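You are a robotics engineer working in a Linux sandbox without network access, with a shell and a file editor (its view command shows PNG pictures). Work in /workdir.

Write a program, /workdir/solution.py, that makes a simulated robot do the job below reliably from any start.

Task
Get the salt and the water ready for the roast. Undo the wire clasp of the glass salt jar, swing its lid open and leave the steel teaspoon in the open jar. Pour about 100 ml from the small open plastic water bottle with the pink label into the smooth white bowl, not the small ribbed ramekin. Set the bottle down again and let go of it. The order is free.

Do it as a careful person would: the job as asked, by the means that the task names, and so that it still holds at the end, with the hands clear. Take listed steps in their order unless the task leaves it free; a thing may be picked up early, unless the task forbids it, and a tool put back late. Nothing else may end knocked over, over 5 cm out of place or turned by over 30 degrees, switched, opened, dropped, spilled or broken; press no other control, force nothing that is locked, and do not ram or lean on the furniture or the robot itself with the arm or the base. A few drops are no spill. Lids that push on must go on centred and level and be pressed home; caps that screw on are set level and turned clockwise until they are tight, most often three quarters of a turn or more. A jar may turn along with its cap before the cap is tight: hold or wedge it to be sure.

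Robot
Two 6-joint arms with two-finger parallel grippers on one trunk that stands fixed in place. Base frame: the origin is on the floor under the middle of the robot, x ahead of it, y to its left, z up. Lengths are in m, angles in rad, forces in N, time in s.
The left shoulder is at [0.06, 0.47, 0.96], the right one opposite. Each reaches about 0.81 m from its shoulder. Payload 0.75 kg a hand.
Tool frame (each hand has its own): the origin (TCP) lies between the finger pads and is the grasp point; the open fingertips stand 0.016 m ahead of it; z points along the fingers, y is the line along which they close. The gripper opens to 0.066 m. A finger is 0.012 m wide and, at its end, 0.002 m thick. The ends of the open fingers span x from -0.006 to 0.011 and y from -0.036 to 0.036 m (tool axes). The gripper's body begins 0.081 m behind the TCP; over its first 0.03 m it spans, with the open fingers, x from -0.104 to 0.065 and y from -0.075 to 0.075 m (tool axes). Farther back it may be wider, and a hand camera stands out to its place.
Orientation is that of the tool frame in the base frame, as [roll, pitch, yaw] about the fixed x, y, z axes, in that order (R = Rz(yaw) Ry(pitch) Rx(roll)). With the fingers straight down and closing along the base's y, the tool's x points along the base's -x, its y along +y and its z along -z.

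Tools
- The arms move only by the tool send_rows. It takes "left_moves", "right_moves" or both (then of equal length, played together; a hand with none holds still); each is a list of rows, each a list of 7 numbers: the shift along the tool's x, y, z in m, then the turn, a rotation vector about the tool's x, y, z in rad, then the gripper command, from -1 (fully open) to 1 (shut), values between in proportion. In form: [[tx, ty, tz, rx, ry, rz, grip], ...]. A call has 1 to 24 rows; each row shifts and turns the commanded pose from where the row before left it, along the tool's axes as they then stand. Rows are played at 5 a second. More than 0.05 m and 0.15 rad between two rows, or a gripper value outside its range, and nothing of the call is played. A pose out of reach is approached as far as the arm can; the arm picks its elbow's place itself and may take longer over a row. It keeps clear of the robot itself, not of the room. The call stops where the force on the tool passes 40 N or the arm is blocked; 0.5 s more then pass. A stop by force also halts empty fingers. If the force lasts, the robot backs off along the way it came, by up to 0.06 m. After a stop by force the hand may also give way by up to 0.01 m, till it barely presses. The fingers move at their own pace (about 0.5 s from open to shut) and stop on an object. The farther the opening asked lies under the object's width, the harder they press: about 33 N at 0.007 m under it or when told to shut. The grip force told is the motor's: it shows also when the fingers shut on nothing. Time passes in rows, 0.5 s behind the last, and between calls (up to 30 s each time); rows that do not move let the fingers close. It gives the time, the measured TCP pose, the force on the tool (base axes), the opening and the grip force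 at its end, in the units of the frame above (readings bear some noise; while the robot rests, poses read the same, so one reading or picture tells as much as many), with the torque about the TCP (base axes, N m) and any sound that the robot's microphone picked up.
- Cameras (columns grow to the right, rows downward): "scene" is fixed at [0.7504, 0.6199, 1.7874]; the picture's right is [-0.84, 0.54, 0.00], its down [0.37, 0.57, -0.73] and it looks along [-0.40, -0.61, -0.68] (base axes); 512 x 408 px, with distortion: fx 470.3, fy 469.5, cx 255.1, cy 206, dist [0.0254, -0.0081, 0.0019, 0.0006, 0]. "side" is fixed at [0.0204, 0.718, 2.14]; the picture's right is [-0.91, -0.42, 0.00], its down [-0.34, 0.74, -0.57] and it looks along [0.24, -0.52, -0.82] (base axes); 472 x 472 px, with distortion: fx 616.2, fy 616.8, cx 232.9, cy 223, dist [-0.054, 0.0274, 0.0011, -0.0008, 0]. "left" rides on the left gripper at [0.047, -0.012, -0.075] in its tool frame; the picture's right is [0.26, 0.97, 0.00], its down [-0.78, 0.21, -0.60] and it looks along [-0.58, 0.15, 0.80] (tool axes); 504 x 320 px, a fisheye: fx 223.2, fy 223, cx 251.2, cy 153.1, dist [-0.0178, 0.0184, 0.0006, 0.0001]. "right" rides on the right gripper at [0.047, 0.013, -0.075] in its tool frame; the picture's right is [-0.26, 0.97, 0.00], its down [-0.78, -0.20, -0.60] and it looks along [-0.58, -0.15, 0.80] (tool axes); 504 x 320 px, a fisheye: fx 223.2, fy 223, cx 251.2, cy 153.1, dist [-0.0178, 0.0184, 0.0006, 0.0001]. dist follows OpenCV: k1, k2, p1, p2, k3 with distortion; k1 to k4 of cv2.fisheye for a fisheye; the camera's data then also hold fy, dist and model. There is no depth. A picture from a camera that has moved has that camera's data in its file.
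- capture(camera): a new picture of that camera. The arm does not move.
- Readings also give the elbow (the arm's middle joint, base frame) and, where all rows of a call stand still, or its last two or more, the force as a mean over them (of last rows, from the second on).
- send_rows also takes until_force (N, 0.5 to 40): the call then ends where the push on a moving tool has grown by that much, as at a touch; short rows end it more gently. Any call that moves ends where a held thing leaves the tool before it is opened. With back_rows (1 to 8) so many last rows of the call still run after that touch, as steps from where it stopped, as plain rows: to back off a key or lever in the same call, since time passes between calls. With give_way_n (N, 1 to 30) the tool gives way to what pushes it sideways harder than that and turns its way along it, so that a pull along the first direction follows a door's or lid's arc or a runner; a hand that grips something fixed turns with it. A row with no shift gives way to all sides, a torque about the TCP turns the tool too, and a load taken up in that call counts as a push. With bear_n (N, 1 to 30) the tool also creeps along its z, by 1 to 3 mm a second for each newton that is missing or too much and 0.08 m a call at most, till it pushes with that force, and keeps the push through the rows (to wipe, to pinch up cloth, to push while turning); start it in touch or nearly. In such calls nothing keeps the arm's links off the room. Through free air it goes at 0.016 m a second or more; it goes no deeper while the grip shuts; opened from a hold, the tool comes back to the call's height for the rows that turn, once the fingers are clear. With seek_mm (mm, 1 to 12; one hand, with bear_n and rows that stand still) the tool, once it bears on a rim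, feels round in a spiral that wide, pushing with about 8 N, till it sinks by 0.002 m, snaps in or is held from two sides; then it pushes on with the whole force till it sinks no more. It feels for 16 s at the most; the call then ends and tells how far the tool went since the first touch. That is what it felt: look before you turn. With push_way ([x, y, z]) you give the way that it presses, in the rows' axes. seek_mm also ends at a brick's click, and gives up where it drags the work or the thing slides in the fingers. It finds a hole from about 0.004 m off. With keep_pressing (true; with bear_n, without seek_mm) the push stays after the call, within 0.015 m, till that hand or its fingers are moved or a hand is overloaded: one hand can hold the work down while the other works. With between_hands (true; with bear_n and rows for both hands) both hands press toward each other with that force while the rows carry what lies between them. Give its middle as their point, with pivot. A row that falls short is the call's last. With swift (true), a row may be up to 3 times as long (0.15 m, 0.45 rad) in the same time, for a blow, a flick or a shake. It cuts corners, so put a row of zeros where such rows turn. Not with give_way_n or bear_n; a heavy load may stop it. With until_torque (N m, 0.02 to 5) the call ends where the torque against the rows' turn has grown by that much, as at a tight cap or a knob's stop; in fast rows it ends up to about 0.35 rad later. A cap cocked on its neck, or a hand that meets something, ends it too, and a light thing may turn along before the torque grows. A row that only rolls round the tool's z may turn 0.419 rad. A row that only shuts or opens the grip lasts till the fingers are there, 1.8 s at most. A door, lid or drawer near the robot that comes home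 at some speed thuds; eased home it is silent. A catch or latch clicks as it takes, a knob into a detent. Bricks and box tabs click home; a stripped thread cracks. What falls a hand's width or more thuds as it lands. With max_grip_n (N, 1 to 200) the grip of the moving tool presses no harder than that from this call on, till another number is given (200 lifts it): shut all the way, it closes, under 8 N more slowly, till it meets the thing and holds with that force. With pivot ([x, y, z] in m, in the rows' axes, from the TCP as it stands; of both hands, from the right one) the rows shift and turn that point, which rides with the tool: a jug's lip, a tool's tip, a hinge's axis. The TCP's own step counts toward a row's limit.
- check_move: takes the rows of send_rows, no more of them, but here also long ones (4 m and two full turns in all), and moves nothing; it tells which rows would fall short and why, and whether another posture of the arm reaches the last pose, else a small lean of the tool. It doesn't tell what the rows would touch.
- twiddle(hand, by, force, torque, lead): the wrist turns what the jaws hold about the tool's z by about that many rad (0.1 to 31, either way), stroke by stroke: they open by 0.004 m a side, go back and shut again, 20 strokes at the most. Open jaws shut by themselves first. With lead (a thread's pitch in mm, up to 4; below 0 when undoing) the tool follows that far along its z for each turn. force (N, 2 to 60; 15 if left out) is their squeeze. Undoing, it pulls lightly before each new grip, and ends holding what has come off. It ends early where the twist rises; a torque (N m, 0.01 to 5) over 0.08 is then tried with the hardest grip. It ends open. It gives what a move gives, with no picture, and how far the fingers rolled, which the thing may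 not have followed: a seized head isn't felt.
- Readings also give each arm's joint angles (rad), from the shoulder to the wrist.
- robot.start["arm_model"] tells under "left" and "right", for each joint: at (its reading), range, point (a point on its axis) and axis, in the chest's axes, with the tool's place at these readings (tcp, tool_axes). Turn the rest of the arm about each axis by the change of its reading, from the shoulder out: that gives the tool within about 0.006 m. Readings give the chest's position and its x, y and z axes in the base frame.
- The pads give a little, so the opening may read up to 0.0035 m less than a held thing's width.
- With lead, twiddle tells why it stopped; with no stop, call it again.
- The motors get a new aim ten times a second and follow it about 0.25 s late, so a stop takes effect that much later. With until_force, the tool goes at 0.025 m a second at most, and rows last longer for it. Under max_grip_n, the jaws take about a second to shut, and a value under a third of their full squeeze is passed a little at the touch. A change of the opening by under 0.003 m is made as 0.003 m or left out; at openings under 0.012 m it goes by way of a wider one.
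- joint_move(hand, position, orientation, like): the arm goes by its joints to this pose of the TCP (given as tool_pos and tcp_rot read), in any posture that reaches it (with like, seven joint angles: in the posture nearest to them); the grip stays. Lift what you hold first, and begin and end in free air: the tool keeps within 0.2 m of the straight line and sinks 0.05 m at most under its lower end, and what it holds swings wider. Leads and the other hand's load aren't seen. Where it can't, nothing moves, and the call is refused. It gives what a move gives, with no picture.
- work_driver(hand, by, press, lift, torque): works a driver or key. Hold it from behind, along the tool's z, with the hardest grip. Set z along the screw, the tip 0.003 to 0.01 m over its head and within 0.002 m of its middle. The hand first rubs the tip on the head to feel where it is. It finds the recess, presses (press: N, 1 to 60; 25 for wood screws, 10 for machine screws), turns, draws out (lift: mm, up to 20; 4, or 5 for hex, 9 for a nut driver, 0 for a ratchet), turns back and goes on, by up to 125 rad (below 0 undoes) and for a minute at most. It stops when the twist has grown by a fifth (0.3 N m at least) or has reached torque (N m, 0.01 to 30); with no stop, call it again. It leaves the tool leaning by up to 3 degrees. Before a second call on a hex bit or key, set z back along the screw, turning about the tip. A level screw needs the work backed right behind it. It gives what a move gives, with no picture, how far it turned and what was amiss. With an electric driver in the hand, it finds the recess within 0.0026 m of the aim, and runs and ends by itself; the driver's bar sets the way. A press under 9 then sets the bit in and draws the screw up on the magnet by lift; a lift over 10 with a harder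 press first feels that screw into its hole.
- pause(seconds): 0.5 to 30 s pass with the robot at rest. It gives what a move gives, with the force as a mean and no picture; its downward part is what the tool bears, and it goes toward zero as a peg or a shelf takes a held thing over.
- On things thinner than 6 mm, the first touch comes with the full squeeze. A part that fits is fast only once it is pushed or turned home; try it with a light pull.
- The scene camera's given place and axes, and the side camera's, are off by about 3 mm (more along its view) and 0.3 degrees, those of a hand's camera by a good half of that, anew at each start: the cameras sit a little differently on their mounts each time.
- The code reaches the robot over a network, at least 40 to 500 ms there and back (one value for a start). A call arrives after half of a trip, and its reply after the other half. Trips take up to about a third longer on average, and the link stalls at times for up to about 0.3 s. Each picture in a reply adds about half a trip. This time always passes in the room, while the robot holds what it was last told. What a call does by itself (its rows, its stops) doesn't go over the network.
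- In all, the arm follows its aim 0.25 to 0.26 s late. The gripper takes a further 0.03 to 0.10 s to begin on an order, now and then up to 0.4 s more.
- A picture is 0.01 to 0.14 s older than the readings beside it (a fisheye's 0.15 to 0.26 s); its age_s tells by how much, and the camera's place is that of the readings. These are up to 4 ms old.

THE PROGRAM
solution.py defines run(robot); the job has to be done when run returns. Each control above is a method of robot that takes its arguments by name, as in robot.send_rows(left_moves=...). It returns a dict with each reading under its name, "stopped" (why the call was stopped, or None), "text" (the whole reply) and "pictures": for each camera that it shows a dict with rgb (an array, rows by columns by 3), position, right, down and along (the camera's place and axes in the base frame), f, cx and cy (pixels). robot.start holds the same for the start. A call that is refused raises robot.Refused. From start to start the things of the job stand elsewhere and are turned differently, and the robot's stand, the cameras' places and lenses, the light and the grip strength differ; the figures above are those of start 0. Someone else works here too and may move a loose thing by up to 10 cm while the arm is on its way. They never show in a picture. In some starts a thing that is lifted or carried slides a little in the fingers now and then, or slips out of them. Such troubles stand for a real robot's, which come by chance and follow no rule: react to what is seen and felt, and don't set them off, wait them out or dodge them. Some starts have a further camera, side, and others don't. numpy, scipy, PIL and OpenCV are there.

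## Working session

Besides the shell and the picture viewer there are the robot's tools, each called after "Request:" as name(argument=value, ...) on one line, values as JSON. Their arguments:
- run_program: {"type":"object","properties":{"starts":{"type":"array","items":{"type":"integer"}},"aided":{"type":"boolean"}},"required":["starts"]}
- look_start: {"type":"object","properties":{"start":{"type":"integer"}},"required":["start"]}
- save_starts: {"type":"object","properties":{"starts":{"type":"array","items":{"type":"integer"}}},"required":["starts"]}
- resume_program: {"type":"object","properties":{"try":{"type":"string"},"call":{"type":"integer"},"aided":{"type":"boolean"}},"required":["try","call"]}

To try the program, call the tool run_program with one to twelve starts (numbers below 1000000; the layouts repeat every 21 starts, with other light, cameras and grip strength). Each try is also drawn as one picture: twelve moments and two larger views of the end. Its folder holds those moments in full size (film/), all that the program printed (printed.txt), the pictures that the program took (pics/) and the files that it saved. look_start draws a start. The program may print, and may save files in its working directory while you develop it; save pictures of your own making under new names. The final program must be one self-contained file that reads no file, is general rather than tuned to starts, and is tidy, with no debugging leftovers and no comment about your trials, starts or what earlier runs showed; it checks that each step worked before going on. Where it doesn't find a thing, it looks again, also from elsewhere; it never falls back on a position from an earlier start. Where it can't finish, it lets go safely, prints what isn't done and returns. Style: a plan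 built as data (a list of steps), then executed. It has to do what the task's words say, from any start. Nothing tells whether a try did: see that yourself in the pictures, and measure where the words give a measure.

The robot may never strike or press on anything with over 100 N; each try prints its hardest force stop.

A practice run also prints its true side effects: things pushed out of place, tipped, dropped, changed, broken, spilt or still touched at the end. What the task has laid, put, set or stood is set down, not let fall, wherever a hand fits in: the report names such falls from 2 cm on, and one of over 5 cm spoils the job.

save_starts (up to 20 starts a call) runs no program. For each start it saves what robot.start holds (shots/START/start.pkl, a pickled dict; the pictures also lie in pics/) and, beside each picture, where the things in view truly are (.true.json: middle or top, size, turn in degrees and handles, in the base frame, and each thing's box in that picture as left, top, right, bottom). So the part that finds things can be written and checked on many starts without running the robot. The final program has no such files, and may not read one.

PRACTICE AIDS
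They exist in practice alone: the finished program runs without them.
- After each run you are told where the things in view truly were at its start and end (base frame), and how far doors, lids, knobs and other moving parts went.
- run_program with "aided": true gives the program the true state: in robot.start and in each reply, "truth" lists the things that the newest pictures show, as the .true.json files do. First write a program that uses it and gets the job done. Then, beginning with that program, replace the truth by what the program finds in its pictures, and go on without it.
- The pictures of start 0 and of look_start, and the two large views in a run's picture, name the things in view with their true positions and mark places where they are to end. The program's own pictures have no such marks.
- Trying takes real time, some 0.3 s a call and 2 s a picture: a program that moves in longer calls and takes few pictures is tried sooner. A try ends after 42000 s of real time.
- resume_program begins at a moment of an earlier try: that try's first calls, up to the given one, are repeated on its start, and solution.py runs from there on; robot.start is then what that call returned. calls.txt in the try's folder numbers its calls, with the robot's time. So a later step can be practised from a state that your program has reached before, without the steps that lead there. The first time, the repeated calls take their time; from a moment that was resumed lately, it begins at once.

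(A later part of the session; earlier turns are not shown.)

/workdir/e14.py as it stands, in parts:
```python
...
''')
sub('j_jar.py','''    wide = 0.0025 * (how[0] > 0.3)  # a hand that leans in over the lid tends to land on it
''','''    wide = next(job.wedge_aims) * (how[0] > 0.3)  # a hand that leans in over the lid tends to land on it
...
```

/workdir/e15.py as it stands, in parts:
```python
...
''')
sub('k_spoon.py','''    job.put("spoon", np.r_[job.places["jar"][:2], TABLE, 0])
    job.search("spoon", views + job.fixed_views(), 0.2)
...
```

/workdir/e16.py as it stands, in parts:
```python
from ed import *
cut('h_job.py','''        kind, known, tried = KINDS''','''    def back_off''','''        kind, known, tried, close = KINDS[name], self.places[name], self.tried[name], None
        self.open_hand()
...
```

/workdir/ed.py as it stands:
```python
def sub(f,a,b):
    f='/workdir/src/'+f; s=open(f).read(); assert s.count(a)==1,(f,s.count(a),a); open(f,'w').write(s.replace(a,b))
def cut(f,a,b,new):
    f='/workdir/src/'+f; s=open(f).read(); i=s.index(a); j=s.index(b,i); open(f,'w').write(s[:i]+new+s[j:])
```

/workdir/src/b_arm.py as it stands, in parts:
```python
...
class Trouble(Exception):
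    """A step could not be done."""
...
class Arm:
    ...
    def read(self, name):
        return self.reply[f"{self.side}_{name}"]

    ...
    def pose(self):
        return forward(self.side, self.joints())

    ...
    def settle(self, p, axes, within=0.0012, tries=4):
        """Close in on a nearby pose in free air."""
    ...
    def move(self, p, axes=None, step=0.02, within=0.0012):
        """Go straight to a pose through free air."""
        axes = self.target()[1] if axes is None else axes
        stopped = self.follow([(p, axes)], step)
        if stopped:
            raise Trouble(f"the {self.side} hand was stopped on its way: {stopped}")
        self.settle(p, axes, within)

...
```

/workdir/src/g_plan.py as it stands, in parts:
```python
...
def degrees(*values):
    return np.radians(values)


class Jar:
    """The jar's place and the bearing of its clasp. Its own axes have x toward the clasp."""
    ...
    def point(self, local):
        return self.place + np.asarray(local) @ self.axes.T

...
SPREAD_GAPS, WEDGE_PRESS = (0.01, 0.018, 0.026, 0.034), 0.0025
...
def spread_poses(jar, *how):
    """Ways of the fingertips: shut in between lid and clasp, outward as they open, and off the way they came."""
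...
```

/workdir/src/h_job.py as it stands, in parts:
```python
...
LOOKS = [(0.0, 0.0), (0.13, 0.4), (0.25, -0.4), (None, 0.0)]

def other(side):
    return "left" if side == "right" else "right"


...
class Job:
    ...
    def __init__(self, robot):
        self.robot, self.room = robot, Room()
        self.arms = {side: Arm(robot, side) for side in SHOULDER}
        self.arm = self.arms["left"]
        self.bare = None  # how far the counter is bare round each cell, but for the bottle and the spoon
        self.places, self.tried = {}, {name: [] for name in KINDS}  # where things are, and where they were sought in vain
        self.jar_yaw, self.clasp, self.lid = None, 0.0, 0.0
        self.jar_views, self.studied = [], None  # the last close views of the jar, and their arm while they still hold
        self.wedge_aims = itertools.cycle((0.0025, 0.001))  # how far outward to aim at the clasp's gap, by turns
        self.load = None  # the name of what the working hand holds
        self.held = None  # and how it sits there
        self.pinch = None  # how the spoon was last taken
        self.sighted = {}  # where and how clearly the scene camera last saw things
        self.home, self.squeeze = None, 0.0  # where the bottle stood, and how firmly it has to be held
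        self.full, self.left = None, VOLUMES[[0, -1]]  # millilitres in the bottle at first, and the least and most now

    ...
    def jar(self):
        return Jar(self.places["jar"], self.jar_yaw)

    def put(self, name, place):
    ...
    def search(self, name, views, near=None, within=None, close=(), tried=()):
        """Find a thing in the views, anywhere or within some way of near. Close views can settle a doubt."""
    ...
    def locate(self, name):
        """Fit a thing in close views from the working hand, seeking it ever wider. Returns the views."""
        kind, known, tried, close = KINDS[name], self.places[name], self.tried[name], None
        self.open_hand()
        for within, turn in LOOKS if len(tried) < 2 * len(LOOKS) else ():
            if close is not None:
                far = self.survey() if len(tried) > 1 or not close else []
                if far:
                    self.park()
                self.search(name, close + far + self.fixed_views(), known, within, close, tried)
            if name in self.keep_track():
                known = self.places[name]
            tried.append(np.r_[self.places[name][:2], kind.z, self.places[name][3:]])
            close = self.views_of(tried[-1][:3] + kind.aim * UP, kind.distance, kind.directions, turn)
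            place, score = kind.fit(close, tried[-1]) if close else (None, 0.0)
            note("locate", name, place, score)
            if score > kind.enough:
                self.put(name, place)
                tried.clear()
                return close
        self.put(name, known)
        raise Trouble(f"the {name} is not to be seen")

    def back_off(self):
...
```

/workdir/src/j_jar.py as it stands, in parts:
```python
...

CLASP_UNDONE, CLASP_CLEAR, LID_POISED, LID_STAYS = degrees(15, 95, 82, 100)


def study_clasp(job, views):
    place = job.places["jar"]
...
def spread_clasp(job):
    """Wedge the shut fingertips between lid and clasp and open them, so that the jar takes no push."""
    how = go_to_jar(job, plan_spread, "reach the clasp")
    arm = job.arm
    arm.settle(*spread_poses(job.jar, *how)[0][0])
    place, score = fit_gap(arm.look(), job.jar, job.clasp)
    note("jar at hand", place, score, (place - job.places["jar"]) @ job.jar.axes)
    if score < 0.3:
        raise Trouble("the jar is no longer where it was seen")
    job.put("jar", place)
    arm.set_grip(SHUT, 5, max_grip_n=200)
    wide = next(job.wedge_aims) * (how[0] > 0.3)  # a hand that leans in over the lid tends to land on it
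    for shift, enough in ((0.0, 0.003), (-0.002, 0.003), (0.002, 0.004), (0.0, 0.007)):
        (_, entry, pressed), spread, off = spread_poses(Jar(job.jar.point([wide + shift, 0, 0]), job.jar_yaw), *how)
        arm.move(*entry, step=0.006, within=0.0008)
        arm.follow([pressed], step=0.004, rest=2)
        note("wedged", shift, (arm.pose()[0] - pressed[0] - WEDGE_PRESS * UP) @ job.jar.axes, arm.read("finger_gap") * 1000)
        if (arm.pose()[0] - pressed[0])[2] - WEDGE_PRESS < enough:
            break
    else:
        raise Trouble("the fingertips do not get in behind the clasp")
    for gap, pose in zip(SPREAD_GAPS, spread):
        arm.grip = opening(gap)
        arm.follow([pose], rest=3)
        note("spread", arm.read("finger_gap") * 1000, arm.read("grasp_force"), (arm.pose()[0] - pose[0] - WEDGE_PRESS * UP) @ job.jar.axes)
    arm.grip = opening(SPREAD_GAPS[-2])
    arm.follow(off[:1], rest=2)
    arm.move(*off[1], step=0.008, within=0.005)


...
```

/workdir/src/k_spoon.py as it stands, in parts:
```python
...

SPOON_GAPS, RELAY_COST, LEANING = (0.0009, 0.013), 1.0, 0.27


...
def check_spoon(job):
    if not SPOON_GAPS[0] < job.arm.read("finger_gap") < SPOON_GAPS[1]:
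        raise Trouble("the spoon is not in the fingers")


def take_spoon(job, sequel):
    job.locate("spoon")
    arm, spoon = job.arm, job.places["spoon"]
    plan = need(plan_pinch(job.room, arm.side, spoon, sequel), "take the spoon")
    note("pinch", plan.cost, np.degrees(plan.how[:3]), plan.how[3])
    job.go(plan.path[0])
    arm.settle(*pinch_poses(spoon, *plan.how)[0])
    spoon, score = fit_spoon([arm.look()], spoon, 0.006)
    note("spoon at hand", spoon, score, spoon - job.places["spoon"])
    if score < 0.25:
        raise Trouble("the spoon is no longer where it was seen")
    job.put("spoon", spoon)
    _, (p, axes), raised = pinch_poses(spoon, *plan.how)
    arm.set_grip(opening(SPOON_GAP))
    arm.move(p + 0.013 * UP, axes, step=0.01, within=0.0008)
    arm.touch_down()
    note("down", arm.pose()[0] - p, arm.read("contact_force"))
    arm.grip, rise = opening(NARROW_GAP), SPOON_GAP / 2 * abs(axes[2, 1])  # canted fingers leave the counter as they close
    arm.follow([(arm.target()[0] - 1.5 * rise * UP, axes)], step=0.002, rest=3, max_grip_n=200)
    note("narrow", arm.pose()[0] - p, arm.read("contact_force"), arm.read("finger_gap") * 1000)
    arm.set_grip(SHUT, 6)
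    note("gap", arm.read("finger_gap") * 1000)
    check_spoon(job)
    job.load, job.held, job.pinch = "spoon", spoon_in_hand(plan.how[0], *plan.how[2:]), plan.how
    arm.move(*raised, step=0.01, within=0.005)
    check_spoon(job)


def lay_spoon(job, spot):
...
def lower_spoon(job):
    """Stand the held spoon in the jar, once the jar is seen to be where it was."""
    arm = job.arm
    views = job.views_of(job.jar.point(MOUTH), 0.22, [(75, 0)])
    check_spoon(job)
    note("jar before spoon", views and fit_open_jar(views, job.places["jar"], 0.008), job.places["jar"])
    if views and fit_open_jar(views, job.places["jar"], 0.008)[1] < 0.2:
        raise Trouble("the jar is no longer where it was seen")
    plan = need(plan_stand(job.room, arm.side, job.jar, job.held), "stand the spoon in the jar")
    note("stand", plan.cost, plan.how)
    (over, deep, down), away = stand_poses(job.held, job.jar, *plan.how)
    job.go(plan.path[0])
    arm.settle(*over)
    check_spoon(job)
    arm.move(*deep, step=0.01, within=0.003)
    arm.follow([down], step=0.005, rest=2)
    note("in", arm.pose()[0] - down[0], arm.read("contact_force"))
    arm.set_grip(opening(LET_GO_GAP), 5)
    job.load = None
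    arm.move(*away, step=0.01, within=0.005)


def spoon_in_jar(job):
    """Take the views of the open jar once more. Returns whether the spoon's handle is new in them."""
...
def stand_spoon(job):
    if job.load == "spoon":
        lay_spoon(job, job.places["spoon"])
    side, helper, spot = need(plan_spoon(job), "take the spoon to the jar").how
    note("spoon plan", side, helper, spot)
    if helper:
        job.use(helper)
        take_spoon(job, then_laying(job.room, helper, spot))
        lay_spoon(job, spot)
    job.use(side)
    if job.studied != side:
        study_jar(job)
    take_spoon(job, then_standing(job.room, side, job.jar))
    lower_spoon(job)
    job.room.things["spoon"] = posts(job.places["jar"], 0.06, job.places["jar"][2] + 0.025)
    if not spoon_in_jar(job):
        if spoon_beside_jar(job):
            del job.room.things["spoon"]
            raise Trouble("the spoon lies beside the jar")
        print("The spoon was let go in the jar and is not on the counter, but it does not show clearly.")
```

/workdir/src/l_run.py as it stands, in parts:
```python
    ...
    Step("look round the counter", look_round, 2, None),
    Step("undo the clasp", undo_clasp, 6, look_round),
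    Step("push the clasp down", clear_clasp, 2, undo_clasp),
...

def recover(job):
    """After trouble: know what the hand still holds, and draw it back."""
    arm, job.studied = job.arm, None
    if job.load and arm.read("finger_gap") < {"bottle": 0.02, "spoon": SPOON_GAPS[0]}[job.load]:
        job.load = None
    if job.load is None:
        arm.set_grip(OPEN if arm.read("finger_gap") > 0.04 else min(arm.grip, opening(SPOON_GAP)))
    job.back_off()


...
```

View /workdir/m.png

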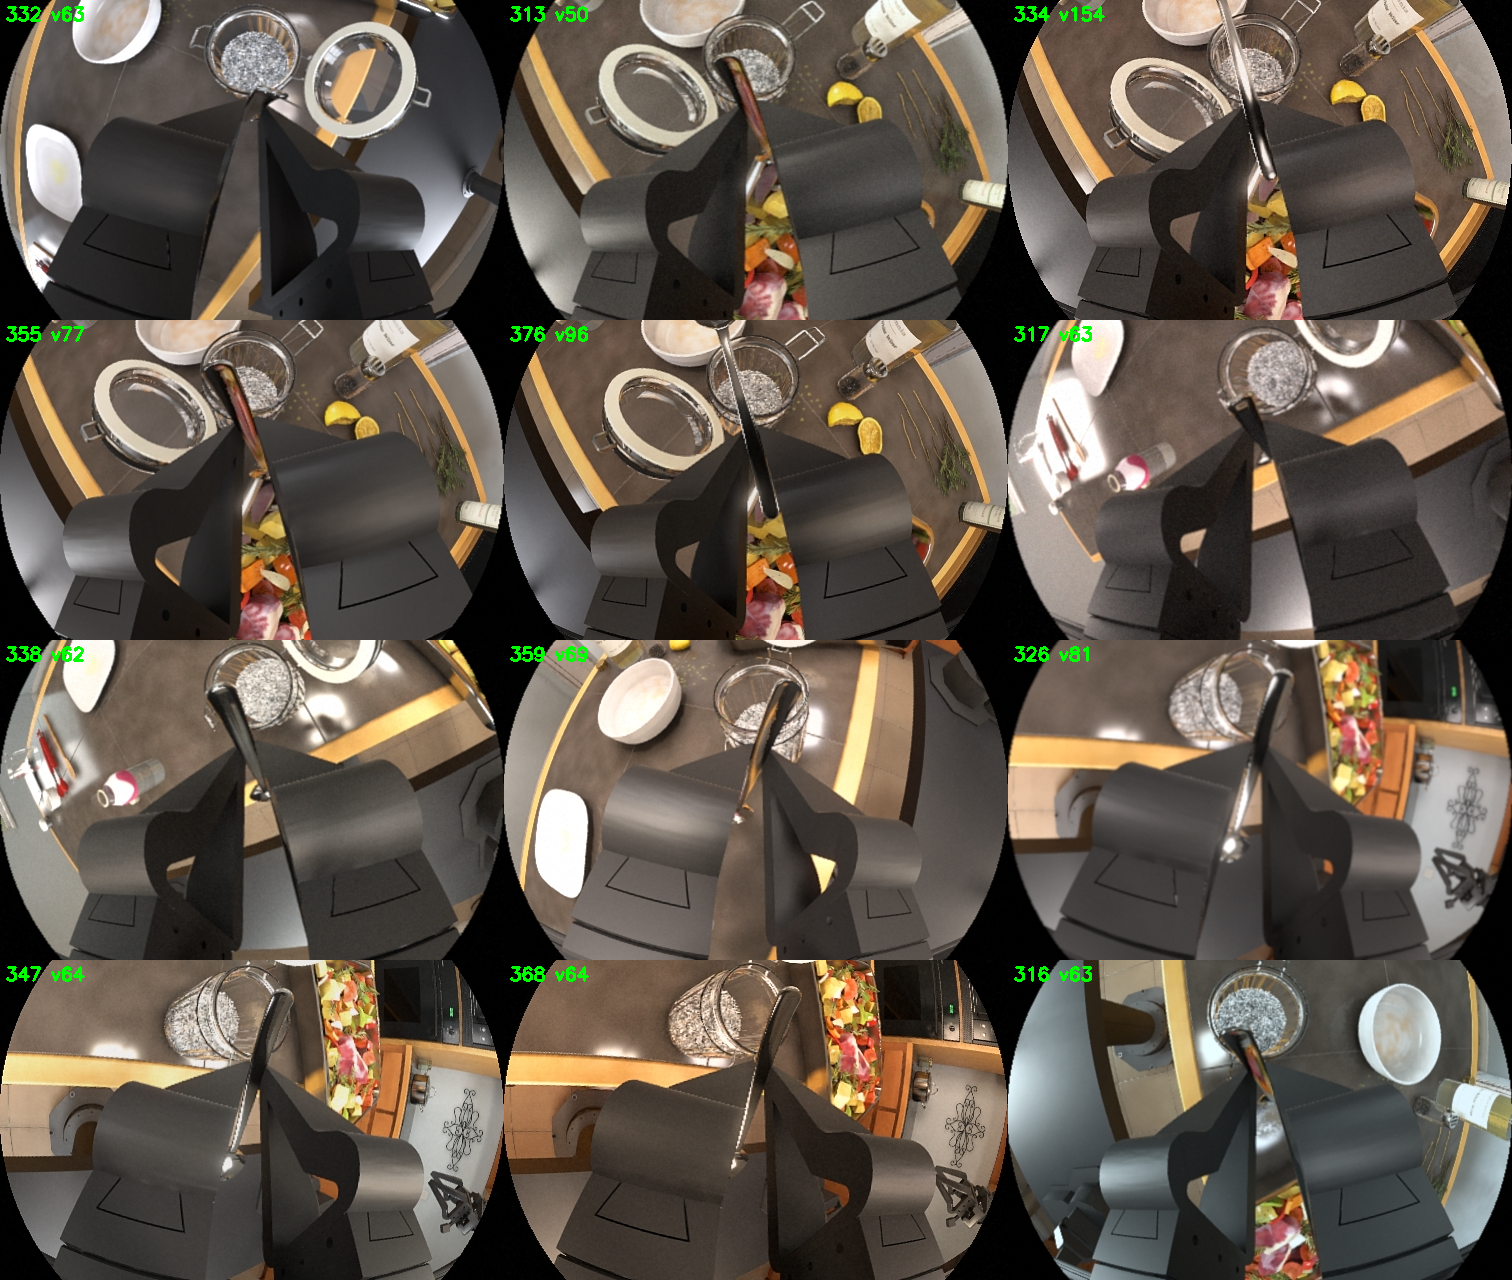

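```bash
cd /workdir; sed -n '/def play/,$p' src/b_arm.py; cat > t93.py <<'E'
import glob,re
for f in sorted(glob.glob('runs/03[5-7]_*/notes.txt')):
    L=open(f).read().split('\n')
    for i,l in enumerate(L):
        if ' pinch ' in l: pin=re.search(r'\[.*',l).group()
        if re.search(r't\d+ down',l):
            F=l.split('(')[1].split()[2][:-1]; dz=l.split('[')[1].split(']')[0]; out=[];g='';nar=''
            for m in L[i+1:i+22]:
                if 'truth spoon' in m: out.append(m.split()[-1][:-1])
                if ' gap ' in m: out.append('g'+m.split()[-1][:3])
                if 'narrow' in m: out.append('n'+m.split()[-1][:4])
                if 'jar before' in m or 'TROUBLE' in m or 'locate' in m: out.append(m.split()[3][:3]); break
            print(f[5:8],f[14:17],pin,'F',F[:4],'dz',dz.split()[2],' '.join(out))
E
python3 t93.py | cut -c1-150
```

```text
    def play(self, path, rest=1, **options):
        """Go through true joint angles, about one a row. Returns why it stopped, or None."""
        for _ in range(3):
            self._send(path, rest, options)
            if not self._stopped_by_friction():
                break
            if len(path):
                reached = np.abs(np.array(path) - self.joints()).sum(1).argmin()
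                ahead = [self.joints(), *path[reached:]]
                path = [q for a, b in zip(ahead, ahead[1:]) for q in np.linspace(a, b, 4)[1:]]
        return self.reply["stopped"]

    def path_through(self, poses, step=0.02, turn=0.08):
        q, start, path = self.goal + self.offset, self.target(), []
        for end in poses:
            for p, axes in between(start, end, step, turn):
                last, q = q, posture_near(self.side, p, axes, q)
                if q is None or np.abs(q - last).max() > 0.6:
                    raise Trouble(f"the {self.side} arm cannot follow the way")
                path.append(q)
            start = end
        return path

    def follow(self, poses, step=0.02, turn=0.08, **options):
        return self.play(self.path_through(poses, step, turn), **options)

    def _joint_move(self, q):
        before, order = self.goal, self._order(q)
        p, axes = forward(self.side, order)
        try:
            self.reply = self.robot.joint_move(
                hand=self.side, position=p.tolist(), orientation=Rotation.from_matrix(axes).as_euler("xyz").tolist(),
                like=np.insert(order * JOINT_SIGN[self.side], 2, 0.0).tolist())
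        except self.robot.Refused:
            self.goal = before
            return self.play(np.linspace(before + self.offset, q, 13)[1:])
        self.aim = p, axes
        return self._stopped()

    def swing(self, q):
        """Go to q by the joints, through free air."""
        for share in (1, 0.25, 0.1):
            start = self.goal + self.offset
            n = int(np.abs((q - start) / (share * LONGEST_SWING)).max()) + 1
            stopped = any(self._joint_move(goal) for goal in np.linspace(start, q, n + 1)[1:])
            if not self._stopped_by_friction():
                break
        if stopped:
            raise Trouble(f"the {self.side} arm was stopped on its way: {self.reply['stopped']}")
        self.play([])
        self.learn()

    def learn(self):
        """In free air, take what the arm misses its goal by into the trim."""
        self.trim = np.clip(self.trim + self.goal - self.readings(), -0.08, 0.08)
        self.goal = self.readings()

    def settle(self, p, axes, within=0.0012, tries=4):
        """Close in on a nearby pose in free air."""
        for _ in range(tries):
            self.learn()
            now = self.pose()
            if np.linalg.norm(now[0] - p) < within and np.linalg.norm(rotvec(now[1].T @ axes)) < 0.012:
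                break
            self.follow([(p, axes)])
        else:
            self.learn()

    def move(self, p, axes=None, step=0.02, within=0.0012):
        """Go straight to a pose through free air."""
        axes = self.target()[1] if axes is None else axes
        stopped = self.follow([(p, axes)], step)
        if stopped:
            raise Trouble(f"the {self.side} hand was stopped on its way: {stopped}")
        self.settle(p, axes, within)

    def trace(self, poses, step, slack=0.015):
        """Keep close to a way on which only light things are to be met. Returns False where something holds the hand."""
        for p, axes in poses:
            self.follow([(p, axes)], step, 0.07)
            note("trace", (self.pose()[0] - p) * 1000)
            if np.linalg.norm(self.pose()[0] - p) > slack:
                return False
            self.learn()
        return True

    def touch_down(self):
        """Lower the hand until it has begun to sink and then sinks no more."""
        (p, axes), start, sunk = self.target(), self.pose()[0][2], 0.0
        for drop in np.arange(0.003, 0.034, 0.003):
            self.follow([(p - drop * UP, axes)], rest=2)
            before, sunk = sunk, start - self.pose()[0][2]
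            note("touch down", drop * 1000, sunk * 1000)
            if drop - sunk > 0.014 or (sunk > 0.007 and sunk - before < 0.0003):
                break

    def set_grip(self, grip, rows=3, **options):
        self.grip = grip
        self.play([], rest=rows, **options)
        return self.read("finger_gap")

    def look(self):
        """A picture from the hand, with the true poses of the camera and the tool."""
        view = View(self.robot.capture(camera=self.side)["pictures"][self.side], self.side)
        (eye, eye_axes), (p, axes) = self.mounted
        change = view.told[1] @ eye_axes.T
        view.joints = posture_near(self.side, view.told[0] + change @ (p - eye), change @ axes, self.readings())
        if view.joints is None or np.abs(view.joints - self.readings()).max() > 0.02:
            view.joints = self.readings()
        mask_hand(view)
        self.place(view)
        return view

    def place(self, view):
        view.tool = forward(self.side, view.joints + self.offset)
        view.p, view.axes = true_camera(view, self.offset, self.mount)


035 168 [30 0 0] -0.031 F 9.70 dz -0.0009 0 g6.8 1 0 38 43 43 jar
035 169 [-30 -10 0] -0.031 F 10.3 dz 0.0019 g6.5 1 0 9 1 0 1 0 loc
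035 169 [40 0 0] -0.031 F 9.90 dz -0.0014 1 g6.5 3 2 22 37 27 2 48 69 59 59 jar
035 170 [-40 -10 180] 0.012 F 9.80 dz 0.0004 5 g4.2 6 6 5 5 6 6 6 6 6 0 loc
035 170 [40 -10 0] -0.031 F 9.00 dz 0.0003 g6.5 2 1 1 57 jar
035 172 [-20 0 0] -0.031 F 14.6 dz 0.0007 g6.9 3 1 8 31 42 1 2 1 1 loc
035 172 [10 0 0] -0.031 F 18.1 dz -0.0008 1 g6.9 1 0 39 44 jar
035 179 [10 20 180] -0.031 F 4.30 dz 0.0052 6 g0.0 TRO
035 179 [10 20 0] -0.031 F 10.8 dz -0.0005 6 g0.0 TRO
035 179 [10 20 0] -0.031 F 16.8 dz 0.0024 66 g1.8 18 TRO
035 179 [0 20 0] -0.031 F 16.0 dz -0.0003 16 g6.6 14 44 jar
035 180 [0 0 0] -0.031 F 17.6 dz 0.001 g6.8 2 8 29 2 2 2 2 0 loc
035 180 [20 0 0] -0.031 F 14.6 dz 0.002 g6.5 1 26 44 jar
035 181 [30 0 0] -0.031 F 12.0 dz -0.0005 3 g7.0 3 3 40 76 jar
035 184 [-30 0 0] -0.031 F 13.3 dz -0.0018 g6.7 1 9 49 46 2 1 0 1 1 0 loc
035 184 [20 0 0] -0.031 F 7.90 dz 0.0014 2 g6.7 3 33 jar
035 185 [10 10 0] -0.031 F 14.9 dz 0.0001 g6.6 18 TRO
035 185 [-30 0 0] -0.031 F 18.3 dz 0.0056 10 g6.8 9 9 9 18 10 10 10 10 10 10 5 loc
035 185 [20 0 0] -0.031 F 19.3 dz -0.0012 6 g6.8 6 24 7 28 46 jar
035 187 [-40 -10 0] 0.012 F 10.8 dz 0.0066 6 g4.5 6 7 7 8 8 8 7 7 7 7 7 9 13 loc
035 187 [20 0 180] -0.031 F 15.6 dz -0.002 16 g6.7 15 16 48 48 34 25 jar
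036 179 [10 20 180] -0.031 F 21.2 dz 0.004 13 n12.6 41 g2.1 176 TRO
036 179 [-10 0 0] -0.031 F 24.1 dz 0.0072 n14.0 172 g5.3 174 174 136 jar
036 191 [-30 -10 180] 0.012 F 15.2 dz 0.0004 n12.7 6 g4.7 6 6 6 8 6 6 6 0 loc
036 191 [30 0 0] -0.031 F 19.3 dz -0.0029 n13.3 g6.5 13 13 61 61 84 84 84 jar
036 192 [20 0 0] -0.031 F 16.9 dz -0.0013 n13.3 g6.8 1 53 jar
036 193 [-20 0 0] -0.031 F 13.7 dz -0.0009 5 n12.9 g6.8 5 5 5 5 loc
036 193 [10 0 0] -0.031 F 15.5 dz -0.0006 n12.8 6 g6.6 7 43 43 jar
036 200 [-10 20 0] -0.031 F 15.9 dz 0.0017 n12.9 65 g1.5 66 67 57 jar
036 206 [10 10 0] -0.031 F 20.1 dz -0.0001 18 n12.2 14 g6.8 15 14 21 28 jar
037 313 [40 0 0] -0.031 F 11.1 dz -0.0018 n13.0 2 g6.7 3 2 22 36 48 67 75 jar
037 316 [-30 0 0] -0.031 F 8.90 dz 0.0007 n12.5 g6.8 1 0 1 1 1 0 1 0 0 0 loc
037 316 [50 0 0] -0.031 F 9.90 dz 0.0004 n12.2 g6.5 1 0 8 26 46 67 jar
037 317 [-40 0 180] 0.012 F 12.0 dz -0.0009 n12.1 16 g4.3 18 18 17 34 36 14 23 16 23 23 24 24 24 13 loc
037 317 [50 0 0] -0.031 F 8.20 dz -0.0018 n12.4 g6.5 13 13 13 73 jar
037 326 [10 10 0] -0.031 F 13.0 dz 0.0014 n12.9 g6.6 4 48 jar
037 332 [-20 0 180] -0.031 F 19.3 dz -0.0033 13 n12.9 g6.5 14 28 14 87 87 87 0 loc
037 332 [20 0 0] -0.031 F 27.5 dz -0.001 n15.8 1 g6.7 11 65 84 85 jar
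037 334 [-40 0 180] 0.012 F 9.90 dz 0.0007 n12.0 23 g4.4 31 30 93 93 93 79 73 73 93 93 93 92 76 18 loc
037 334 [20 0 180] -0.031 F 14.8 dz -0.0005 n12.5 g6.8 18 12 19 12 jar
037 338 [-40 -10 180] 0.012 F 10.6 dz 0.0006 13 n13.2 8 g4.5 8 8 8 8 8 8 8 8 8 8 13 loc
037 338 [40 -10 0] -0.031 F 8.80 dz 0.0039 n12.9 g6.6 12 12 13 60 jar
037 347 [10 10 0] -0.031 F 16.2 dz -0.0012 n13.0 g6.4 1 44 jar
037 355 [40 0 0] -0.031 F 12.0 dz -0.0034 n12.6 g6.6 2 1 5 22 48 68 76 jar
037 359 [-40 0 180] 0.012 F 8.30 dz -0.0005 n12.9 g4.4 1 1 9 46 47 31 2 4 3 3 3 3 3 3 0 loc
037 359 [30 0 0] -0.031 F 13.1 dz 0.0013 n13.2 g6.6 0 76 76 76 jar
037 368 [10 10 0] -0.031 F 14.7 dz 0.0004 n12.6 g6.4 5 5 8 18 30 43 jar
037 376 [20 0 180] -0.031 F 7.80 dz 0.0038 n13.6 g6.8 2 1 1 23 18 jar
```

```bash
cd /workdir; for s in 037_start313 037_start334 037_start376 037_start355 036_start229 ; do echo == $s; sed -n '1,/STEP push/p' runs/$s/notes.txt | grep -E "wedged|jar at hand|truth clasp|truth jar|arms|spread (9|1[0-2])\." | sed 's/^[0-9]* v[0-9]* t[0-9]* *//; s/left:(inf None) //; s/ 0.000$//' | tr '\n' ';' | sed 's/arms/\narms/g; s/wedged /w/g; s/jar at hand/J/g; s/0\.00/./g' | cut -c1-420; echo; done
```

```text
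== 037_start313
truth clasp [0];truth jar [0.606 -0.093 0.954 86 0];
arms {right:(11.500 (0.524 0.873 -1.571))};J [0.6097 -0.1007 1.035] 0.564 [-.06 0 -.05];w.0 [-.18 .13 .48];w-.2 [-.07 -.08 .86];w.2 [-.21 .13 .14];truth clasp [17.5];spread 10.100 0.100 [.09 -.2 .08];truth clasp [26.9];

== 037_start334
truth clasp [0];truth jar [0.606 -0.093 0.954 86 0];
arms {right:(11.386 (0.524 0.873 -1.571))};J [0.6055 -0.0934 1.038] 0.659 [.12 .11 .28];w.0 [.06 -.01 .73];w-.2 [-.08 -.03 .13];truth jar [0.608 -0.095 0.955 88 1];spread 9.600 .0 [-.41 .29 .2];
arms {right:(11.612 (0.524 0.873 -1.571))};J [0.6061 -0.0959 1.039] 0.581 [.12 .09 .24];w.0 [-.22 -.07 .38];w-.2 [-.1 -.07 .16];spread 9.600 0.100 [-.34 .36 .27];
arms {right:(11.916 (0.524 0.873 -1.571))};J [0.6066 -0.097 1.038] 0.612 [.14 .1 .28];w.0 [-.22 0 .53];w-.2 [-.1 .06 .15];truth jar [0.609 -0.097 0.955 91 1];spread 9.600 0.100 [-.46 .46 .19];truth jar [0.607 -0.098 0.954 91 0];
arms {right:(12.231 (0.524 0.873 -1.571))};J [0.6074 -0.0978 1.04] 0.580 [.18 .16 .39];w.0 [-.06 -.18 .5];w-.2 [-.03 0 -.08];truth jar [0.609 -0.098 0.955 91 1];spread 9.600 0.100 [-.3 .32 .08];truth jar [0.607 -0.098 0.954 91 0];
arms {right:(12.048 (0.524 0.873 -1.571))};J [0.6057 -0.0989 1.04] 0.552 [.17 .13 .32];w.0 [-.09 .05 -.15];truth jar [0.608 -0.099 0.956 92 2];truth clasp [17.2];truth jar [0.606 -0.099 0.954 92 0];

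== 037_start376
truth clasp [0];truth jar [0.606 -0.093 0.954 86 0];
arms {right:(11.520 (0.524 0.873 -1.571))};J [0.6027 -0.0917 1.036] 0.681 [-.11 .03 -.07];w.0 [-.15 -.18 .28];truth jar [0.609 -0.096 0.956 89 2];spread 9.600 0.100 [-.36 .22 .37];truth jar [0.607 -0.096 0.954 89 0];
arms {right:(11.815 (0.524 0.873 -1.571))};J [0.6039 -0.0925 1.038] 0.633 [-.06 .15 .17];w.0 [-.06 -.12 .21];spread 1.0 .0 [.03 -.13 .37];
arms {right:(12.086 (0.524 0.873 -1.571))};J [0.6048 -0.094 1.038] 0.623 [-.06 .1 .08];w.0 [-.1 -.05 .97];w-.2 [-.15 .07 .7];w.2 [-.09 -0 .75];w.0 [-.23 -0 .87];
arms {right:(12.191 (0.524 0.873 -1.571))};J [0.6048 -0.0944 1.038] 0.599 [-.03 .08 .1];w.0 [-.14 -.12 .39];w-.2 [-.14 .04 .44];w.2 [-.18 .02 -.26];truth clasp [17.5];spread 1.0 .0 [-.29 -.02 -.1];truth jar [0.606 -0.098 0.954 88 0];

== 037_start355
truth clasp [0];truth jar [0.606 -0.093 0.954 86 0];
arms {right:(11.359 (0.524 0.873 -1.571))};J [0.6064 -0.0951 1.037] 0.599 [.17 .08 .27];w.0 [-.11 .07 .63];w-.2 [-.08 -.2 .62];w.2 [-.05 -.07 .78];w.0 [-.12 0 .69];spread 9.900 .0 [-.19 .02 .56];
arms {right:(11.313 (0.524 0.873 -1.571))};J [0.6064 -0.0951 1.038] 0.613 [.18 .1 .3];w.0 [-.05 .1 .35];w-.2 [-.04 -.12 -.27];truth clasp [10.2];spread 9.900 .0 [-.02 -.14 -.22];truth clasp [28.2];truth jar [0.605 -0.095 0.954 83 0];

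== 036_start229
truth clasp [0];truth jar [0.606 -0.093 0.954 86 0];
arms {right:(11.545 (0.524 0.873 -1.571))};J [0.6035 -0.0912 1.039] 0.575 [-.04 .07 .06];w.0 [-.14 .02 .42];w-.2 [-.13 -.05 .64];w.2 [-.07 -.07 .9];w.0 [-.18 -.11 .67];spread 9.900 0.100 [-.14 -.06 .63];
arms {right:(11.629 (0.524 0.873 -1.571))};J [0.6033 -0.0913 1.039] 0.559 [-.15 .08 -.04];w.0 [-.1 -.07 0];truth clasp [25.6];spread 9.900 .0 [0 -.18 -.01];
```

```bash
cd /workdir; grep -n "class Trouble" -A3 src/*.py; cat > e17.py <<'E'
from ed import *
sub('h_job.py','for within, turn in LOOKS if len(tried) < 2 * len(LOOKS) else ():','for within, turn in LOOKS:')
sub('h_job.py','''        raise Trouble(f"the {name} is not to be seen")
''','''        raise (Trouble if len(tried) < 2 * len(LOOKS) else Missing)(f"the {name} is not to be seen")
''')
sub('h_job.py','''def other(side):''','''class Missing(Trouble):
    """A thing has been sought everywhere, and more than once."""


def other(side):''')
sub('h_job.py','''        self.wedge_aims = itertools.cycle((0.0025, 0.001))  # how far outward to aim at the clasp's gap, by turns
''','''        self.wedge_aims = itertools.cycle(WEDGE_AIMS)
''')
sub('h_job.py','''        self.pinch = None  # how the spoon was last taken
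''','''        self.pinch, self.retakes = None, 0  # how the spoon was last taken, and how often it had to be taken anew
        self.dropped = False  # whether it has left the fingers and is yet to be found
''')
sub('j_jar.py','''CLASP_UNDONE, CLASP_CLEAR, LID_POISED, LID_STAYS = degrees(15, 95, 82, 100)
''','''CLASP_UNDONE, CLASP_CLEAR, LID_POISED, LID_STAYS = degrees(15, 95, 82, 100)
# A hand that leans in over the lid tends to land on it, so it aims farther out and deeper, by these in turn.
WEDGE_AIMS = np.array([[0.0025, 0, -0.002], [0.002, 0, -0.004], [0.0035, 0, -0.002], [0.001, 0, -0.003]])
''')
cut('j_jar.py','''    wide = next(''','''        arm.move(*entry''','''    aim = next(job.wedge_aims) * (how[0] > 0.3)
    for shift, enough in ((0.0, 0.003), (-0.002, 0.003), (0.002, 0.004), (0.0, 0.007)):
        (_, entry, pressed), spread, off = spread_poses(Jar(job.jar.point(aim + [shift, 0, 0]), job.jar_yaw), *how)
''')
sub('j_jar.py','''        if (arm.pose()[0] - pressed[0])[2] - WEDGE_PRESS < enough:''','''        if (arm.pose()[0] - pressed[0] + aim)[2] - WEDGE_PRESS < enough:''')
sub('k_spoon.py','''SPOON_GAPS, RELAY_COST, LEANING = (0.0009, 0.013), 1.0, 0.27
''','''SPOON_GAPS, ROLLED_GAP = (0.0009, 0.013), 0.0035
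RELAY_COST, LEANING = 1.0, 0.27
''')
sub('k_spoon.py','''def take_spoon(job, sequel):''','''def check_seat(job):
    """A spoon that has rolled onto its faces may swing in the fingers, so it is taken anew, twice at the most."""
    check_spoon(job)
    if job.arm.read("finger_gap") < ROLLED_GAP and job.retakes < 2:
        job.retakes += 1
        raise Trouble("the spoon has turned in the fingers")


def take_spoon(job, sequel):''')
sub('k_spoon.py','''[(75, 0)])
    check_spoon(job)''','''[(75, 0)])
    check_seat(job)''')
sub('k_spoon.py','''    arm.settle(*over)
    check_spoon(job)''','''    arm.settle(*over)
    check_seat(job)''')
sub('k_spoon.py','''        lay_spoon(job, job.places["spoon"])
    side, helper''','''        lay_spoon(job, job.places["spoon"])
    if job.dropped:
        if job.jar_views[0].name == job.arm.side and spoon_in_jar(job):
            return
        job.locate("spoon")
        job.dropped = False
    side, helper''')
sub('l_run.py','''    if job.load and arm.read("finger_gap") < {"bottle": 0.02, "spoon": SPOON_GAPS[0]}[job.load]:
        job.load = None
''','''    if job.load == "bottle" and arm.read("finger_gap") < 0.02:
        job.load = None
    if job.load == "spoon" and arm.read("finger_gap") < SPOON_GAPS[0]:
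        job.load, job.dropped = None, True
        job.put("spoon", np.r_[arm.pose()[0][:2], job.places["spoon"][2:]])
''')
sub('l_run.py','undo_clasp, 6,','undo_clasp, 8,')
sub('l_run.py','''                recover(job)
''','''                recover(job)
                if isinstance(error, Missing):
                    break
''')
E
python3 e17.py; python3 tidy.py; awk 'length>122{print FILENAME":"FNR": "$0}' src/[a-l]_*.py | grep -v "note(" ; grep -n "at_level" -B1 -A6 src/*.py | head -30
```

```text
src/b_arm.py:10:class Trouble(Exception):
src/b_arm.py-11-    """A step could not be done."""
src/b_arm.py-12-
src/b_arm.py-13-
once: ['at_level']
2343 lines; longest [123, 124, 124, 125, 132, 135, 137, 141] triple blanks 1
src/d_room.py:148:             return free(np.linspace(stops[a], stops[b], 3 + int(np.abs((stops[b] - stops[a]) / LONGEST_SWING).max() * 16)))
src/f_fit.py:115:         passing = points + back * np.clip(nearest, 0, np.maximum((centre[2] - points[..., 2]) / back[..., 2], 0))[..., None]
src/f_fit.py:231:     collar = [rise(view, view.shade, wall(around, radius, height), wall(around, radius + s, height), 0.15) for s in (-0.004, 0.004)]
src/g_plan.py:82:         return 500 * (np.minimum(overlap, 0.006) + room) + 2000 * np.minimum(room, 0.001) - 100 * np.abs(tips[:, 1] - 0.006 * axes[1, 2])
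src/g_plan.py:111:     arc = [CLASP_PIVOT + rot_y(a) @ [0, 0.005 * np.sin(slant), 0.038 - 0.006 * np.sin(slant) ** 2] for a in np.linspace(begin, end, 6)]
src/g_plan.py:206:                     lambda azimuth: room.judge(side, bottle_poses(held, foot, azimuth), BOTTLE_MASS, touch={"bottle": ANY}))
src/h_job.py:180:                 ways.append((np.minimum(self.room.clearance(arm.side, path, **self.hand()), 0.03).mean(), len(ways), path))
src/h_job.py:210:         arm.offset[0] += waist_error(own[side], fixed, [(KINDS[name].votes, job.places[name]) for name in ("jar", "bowl")])
src/h_job.py:216:     job.bare = bare_room(views, np.vstack([posts(job.places["bottle"], 0.045, 0), posts(along_spoon(job.places["spoon"]), 0.028, 0)])[:, :3])
src/i_water.py:66:     return -held.foot @ held.axis > GRIP_HEIGHT + LONGEST_SLIDE or not STEEPEST_GRIP < grip_tilt(held) < FLATTEST_GRIP + 0.04
src/j_jar.py:20:         fits = [fit_clasp(views, place, guess) for guess in (yaw, *(find_clasp(views, place, a) for a in (0.0, 0.9, 2.3)))]
src/k_spoon.py:32:     bringing = {side: [(cost + standing[side](how), how) for cost, how in PINCHES if how[1] == 0 and how[3] == PINCH_USUAL]
src/k_spoon.py:85:     arm.grip, rise = opening(NARROW_GAP), SPOON_GAP / 2 * abs(axes[2, 1])  # canted fingers leave the counter as they close
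src/a_geom.py-202-
src/a_geom.py:203:    def at_level(self, pixels, z):
src/a_geom.py-204-        rays = self.rays(pixels)
src/a_geom.py-205-        return self.p + rays * ((z - self.p[2]) / rays[..., 2:])
```

```bash
cd /workdir; cat src/a_geom.py; sed -n '1,/def play/p' src/b_arm.py
```

```text
"""Open the salt jar, stand the teaspoon in it and pour 100 ml of water into the white bowl."""
import collections
import functools
import itertools

import cv2
import numpy as np
from scipy import ndimage
from scipy.optimize import least_squares
from scipy.sparse.csgraph import dijkstra
from scipy.spatial.transform import Rotation

# ---------------------------------------------------------------- geometry

UP = np.array([0.0, 0.0, 1.0])
TABLE = 0.89


def unit(v):
    v = np.asarray(v, float)
    return v / np.linalg.norm(v, axis=-1, keepdims=True)


def rot(vector):
    return Rotation.from_rotvec(vector).as_matrix()


def rotvec(matrix):
    return Rotation.from_matrix(matrix).as_rotvec()


def rot_y(a):
    c, s = np.cos(a), np.sin(a)
    return np.array([[c, 0, s], [0, 1, 0], [-s, 0, c]])


def rot_z(a):
    c, s = np.cos(a), np.sin(a)
    return np.array([[c, -s, 0], [s, c, 0], [0, 0, 1]])


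def heading(a):
    return np.stack([np.cos(a), np.sin(a), np.zeros_like(a)], -1)


def bearing(v):
    return np.arctan2(v[..., 1], v[..., 0])


def wrap(a):
    return (a + np.pi) % (2 * np.pi) - np.pi


def at_height(xy, z):
    return np.array([xy[0], xy[1], z])


def tilted(azimuth, tilt, roll=0.0):
    """Tool axes with the fingers tilted from straight down toward the azimuth, then rolled."""
    return rot_z(azimuth) @ rot_y(np.pi - tilt) @ rot_z(roll)


def climb(score, start, reach, n=7, rounds=4):
    """The best guess near start and its score, sought on ever finer grids. score takes many guesses."""
    best, reach = np.array(start, float), np.array(reach, float)
    n = np.broadcast_to(n, best.shape)
    grid = np.array(list(itertools.product(*(np.linspace(-1, 1, k) for k in n))))
    for _ in range(rounds):
        guesses = best + grid * reach
        values = score(guesses)
        best, reach = guesses[values.argmax()], reach * 2 / np.maximum(n - 1, 1)
    return best, values.max()


def circle(centre, radius, z, n=48):
    return at_height(centre, z) + radius * heading(np.arange(n) * 2 * np.pi / n)


# ---------------------------------------------------------------- kinematics
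# Joints: waist, shoulder, elbow, forearm roll, wrist pitch, wrist roll, signed as on the right arm.

SHOULDER = {"left": np.array([0.06, 0.47, 0.96]), "right": np.array([0.06, -0.47, 0.96])}
JOINT_SIGN = {"left": np.array([-1, 1, 1, -1, 1, -1]), "right": np.ones(6)}
UPPER_ARM, FOREARM, HAND, UPPER_ARM_KINK = 0.3058, 0.3, 0.2, 0.1959
JOINT_LOW = np.array([-3.054, -1.815, 0.035, -3.054, -1.832, -3.054])
JOINT_HIGH = np.array([3.054, 1.221, 3.106, 3.054, 2.199, 3.054])


def links(side, q):
    """Elbow, wrist, TCP and tool axes at the joint angles q."""
    waist = rot_z(q[0])
    elbow = SHOULDER[side] + UPPER_ARM * waist @ rot_y(q[1] + UPPER_ARM_KINK)[:, 2]
    forearm = waist @ rot_y(q[1] + q[2])
    wrist = elbow + FOREARM * forearm[:, 2]
    axes = forearm @ rot_z(q[3]) @ rot_y(q[4]) @ rot_z(q[5])
    return elbow, wrist, wrist + HAND * axes[:, 2], axes


def forward(side, q):
    return links(side, q)[2:]


def postures(side, p, axes, margin=0.0):
    """All joint angles, at least margin inside their ranges, that put the tool at this pose."""
    w = p - HAND * axes[:, 2] - SHOULDER[side]
    d = np.linalg.norm(w)
    if not 0.1 < d < UPPER_ARM + FOREARM:
        return []
    waist, lean = bearing(w), np.arctan2(np.hypot(w[0], w[1]), w[2])
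    upper = lean - np.arccos((UPPER_ARM**2 + d * d - FOREARM**2) / (2 * UPPER_ARM * d))
    lower = lean + np.arccos((FOREARM**2 + d * d - UPPER_ARM**2) / (2 * FOREARM * d))
    m = (rot_z(waist) @ rot_y(lower)).T @ axes
    shoulder = upper - UPPER_ARM_KINK
    found = [np.array([waist, shoulder, lower - shoulder, np.arctan2(s * m[1, 2], s * m[0, 2]),
                       s * np.arccos(np.clip(m[2, 2], -1, 1)), np.arctan2(s * m[2, 1], -s * m[2, 0])])
             for s in (1, -1)]
    return [q for q in found if (q > JOINT_LOW + margin).all() and (q < JOINT_HIGH - margin).all()]


def posture_near(side, p, axes, like, margin=0.0):
    return min(postures(side, p, axes, margin), key=lambda q: np.abs(q - like).sum(), default=None)


# ---------------------------------------------------------------- cameras

def pick(image, pixels, outside=0.0):
    """The image's values between its pixels."""
    return ndimage.map_coordinates(image, [pixels[..., 1], pixels[..., 0]], np.float32, order=1, cval=outside)


def blur(image, sigma):
    return cv2.GaussianBlur(image, (0, 0), sigma)


def disc(size):
    return cv2.getStructuringElement(cv2.MORPH_ELLIPSE, (size, size))


class View:
    """One picture with its lens and the place that it was taken from."""

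    def __init__(self, picture, name, joints=None):
        self.name, self.joints, self.rgb = name, joints, np.asarray(picture["rgb"])
        u, _, vt = np.linalg.svd(np.column_stack([picture[k] for k in ("right", "down", "along")]))
        self.told = np.array(picture["position"], float), u @ vt
        self.p, self.axes = self.told
        self.fisheye = picture.get("model") == "fisheye"
        self.focus = np.array([picture["f"], picture.get("fy", picture["f"])], float)
        self.centre = np.array([picture["cx"], picture["cy"]], float)
        self.dist = np.array(picture.get("dist", np.zeros(5)), float)
        self.free = np.ones(self.rgb.shape[:2], np.uint8)

    def shade(self):
        """Brightness on a log scale, on which contrasts do not depend on the exposure."""
        return np.log(self.rgb.mean(2, dtype=np.float32) + 15)

    def colours(self):
        return [np.log(self.rgb[..., i].astype(np.float32) + 15) for i in range(3)]

    def pink(self):
        r, g, b = np.moveaxis(blur(self.rgb.astype(np.float32), 0.6), -1, 0)
        return np.clip(np.minimum(r - g, 2.5 * (b - g)) / (r + 25) / 0.3, 0, 1)

    def wires(self):
        """Thin bright lines, from 0 to 1."""
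        line = cv2.morphologyEx(blur(self.shade, 0.6), cv2.MORPH_TOPHAT, disc(7))
        return line / (line + 0.25)

    def _stretch(self, angle):
        return np.polyval([*self.dist[3::-1], 1.0], angle * angle)

    def project(self, points):
        v = (np.asarray(points, float) - self.p) @ self.axes
        if self.fisheye:
            r = np.hypot(v[..., 0], v[..., 1]) + 1e-12
            angle = np.minimum(np.arctan2(r, v[..., 2]), 1.6)
            return v[..., :2] * (angle * self._stretch(angle) / r)[..., None] * self.focus + self.centre
        x, y = (np.clip(v[..., i] / np.maximum(v[..., 2], 1e-6), -1.2, 1.2) for i in (0, 1))
        k1, k2, p1, p2, k3 = self.dist
        r2 = x * x + y * y
        gain = 1 + r2 * (k1 + r2 * (k2 + r2 * k3))
        return np.stack([x * gain + 2 * p1 * x * y + p2 * (r2 + 2 * x * x),
                         y * gain + 2 * p2 * x * y + p1 * (r2 + 2 * y * y)], -1) * self.focus + self.centre

    def sights(self, pixels):
        """Unit rays through the pixels, in the camera's own axes."""
        m = (np.asarray(pixels, float) - self.centre) / self.focus
        if self.fisheye:
            angle = r = np.linalg.norm(m, axis=-1, keepdims=True) + 1e-12
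            for _ in range(8):
                angle = r / self._stretch(angle)
            return np.concatenate([m * np.sin(angle) / r, np.cos(angle)], -1)
        m = cv2.undistortPoints(m.reshape(-1, 1, 2), np.eye(3), self.dist).reshape(m.shape)
        return unit(np.concatenate([m, np.ones_like(m[..., :1])], -1))

    def rays(self, pixels):
        return self.sights(pixels) @ self.axes.T

    def at_level(self, pixels, z):
        rays = self.rays(pixels)
        return self.p + rays * ((z - self.p[2]) / rays[..., 2:])
# ---------------------------------------------------------------- arms

OPEN, SHUT, WIDEST = -1.0, 1.0, 0.066
HALF_PLAY = np.array([0.002, 0.016, 0.007, 0.002, 0.004, 0.002])  # joint lag that friction causes
SAG = np.array([0.0, 0.007, 0.004, 0.0, 0.003, 0.0])
LONGEST_SWING = np.array([0.8, 0.6, 0.7, 1.0, 0.8, 1.5])
STRETCHED = 1.15  # with the elbow straighter than this, friction alone can read as the force that stops a move


class Trouble(Exception):
    """A step could not be done."""


def opening(gap):
    return float(np.clip(1 - 2 * gap / WIDEST, OPEN, SHUT))


def between(start, end, step, turn):
    """Poses on the straight way from start (left out) to end."""
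    (p, a), (goal, b) = start, end
    twist = rotvec(a.T @ b)
    n = max(1, int(np.ceil(max(np.linalg.norm(goal - p) / step, np.linalg.norm(twist) / turn))))
    return [(p + (goal - p) * t, a @ rot(twist * t)) for t in np.arange(1, n + 1) / n]


class Arm:
    """One arm, steered in true joint angles: its readings plus the offsets that calibration finds."""

    def __init__(self, robot, side):
        self.robot, self.side, self.reply = robot, side, robot.start
        self.offset, self.mount = np.zeros(6), np.zeros(6)
        self.grip = OPEN
        self.way = np.zeros(6)
        self.trim = -SAG
        self.goal = self.readings()
        self.aim = forward(side, self.goal)
        self.mounted = View(robot.start["pictures"][side], side).told, self.aim

    def read(self, name):
        return self.reply[f"{self.side}_{name}"]

    def readings(self):
        """The joint angles as read, sharpened by the finer reading of the tool's pose."""
        q = np.delete(np.array(self.read("joint angles"), float), 2) * JOINT_SIGN[self.side]
        axes = Rotation.from_euler("xyz", self.read("tcp_rot")).as_matrix()
        exact = posture_near(self.side, np.array(self.read("tool_pos"), float), axes, q)
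        return q if exact is None or np.abs(exact - q).max() > 0.006 else exact

    def joints(self):
        return self.readings() + self.offset

    def pose(self):
        return forward(self.side, self.joints())

    def target(self):
        """The pose that the arm was last sent to."""
        return forward(self.side, self.goal + self.offset)

    def _order(self, q):
        """The joint command that brings the arm to q, with friction and sag made up for."""
        step = q - self.offset - self.goal
        self.way = np.where(np.abs(step) > 0.001, np.sign(step), self.way)
        self.goal = q - self.offset
        return np.clip(self.goal + self.trim + self.way * HALF_PLAY, JOINT_LOW + 0.02, JOINT_HIGH - 0.02)

    def _rows(self, q):
        rows = []
        for p, axes in between(self.aim, forward(self.side, self._order(q)), 0.049, 0.148):
            rows.append([*self.aim[1].T @ (p - self.aim[0]), *rotvec(self.aim[1].T @ axes), self.grip])
            self.aim = p, axes
        return rows

    def _stopped(self):
        if self.reply["stopped"]:
            self.goal, self.way = self.readings(), np.zeros(6)
            self.aim = forward(self.side, self.goal + self.trim)
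        return self.reply["stopped"]

    def _stopped_by_friction(self):
        return "passed its limit" in (self.reply["stopped"] or "") and self.goal[2] < STRETCHED

    def _send(self, path, rest, options):
        rows = [row for q in path for row in self._rows(q)]
        rows += [[0.0] * 6 + [self.grip]] * rest
        for part in np.array_split(np.array(rows), -(-len(rows) // 24)):
            self.reply = self.robot.send_rows(**{f"{self.side}_moves": part.tolist()}, **options)
            if self._stopped():
                break

    def play(self, path, rest=1, **options):
```

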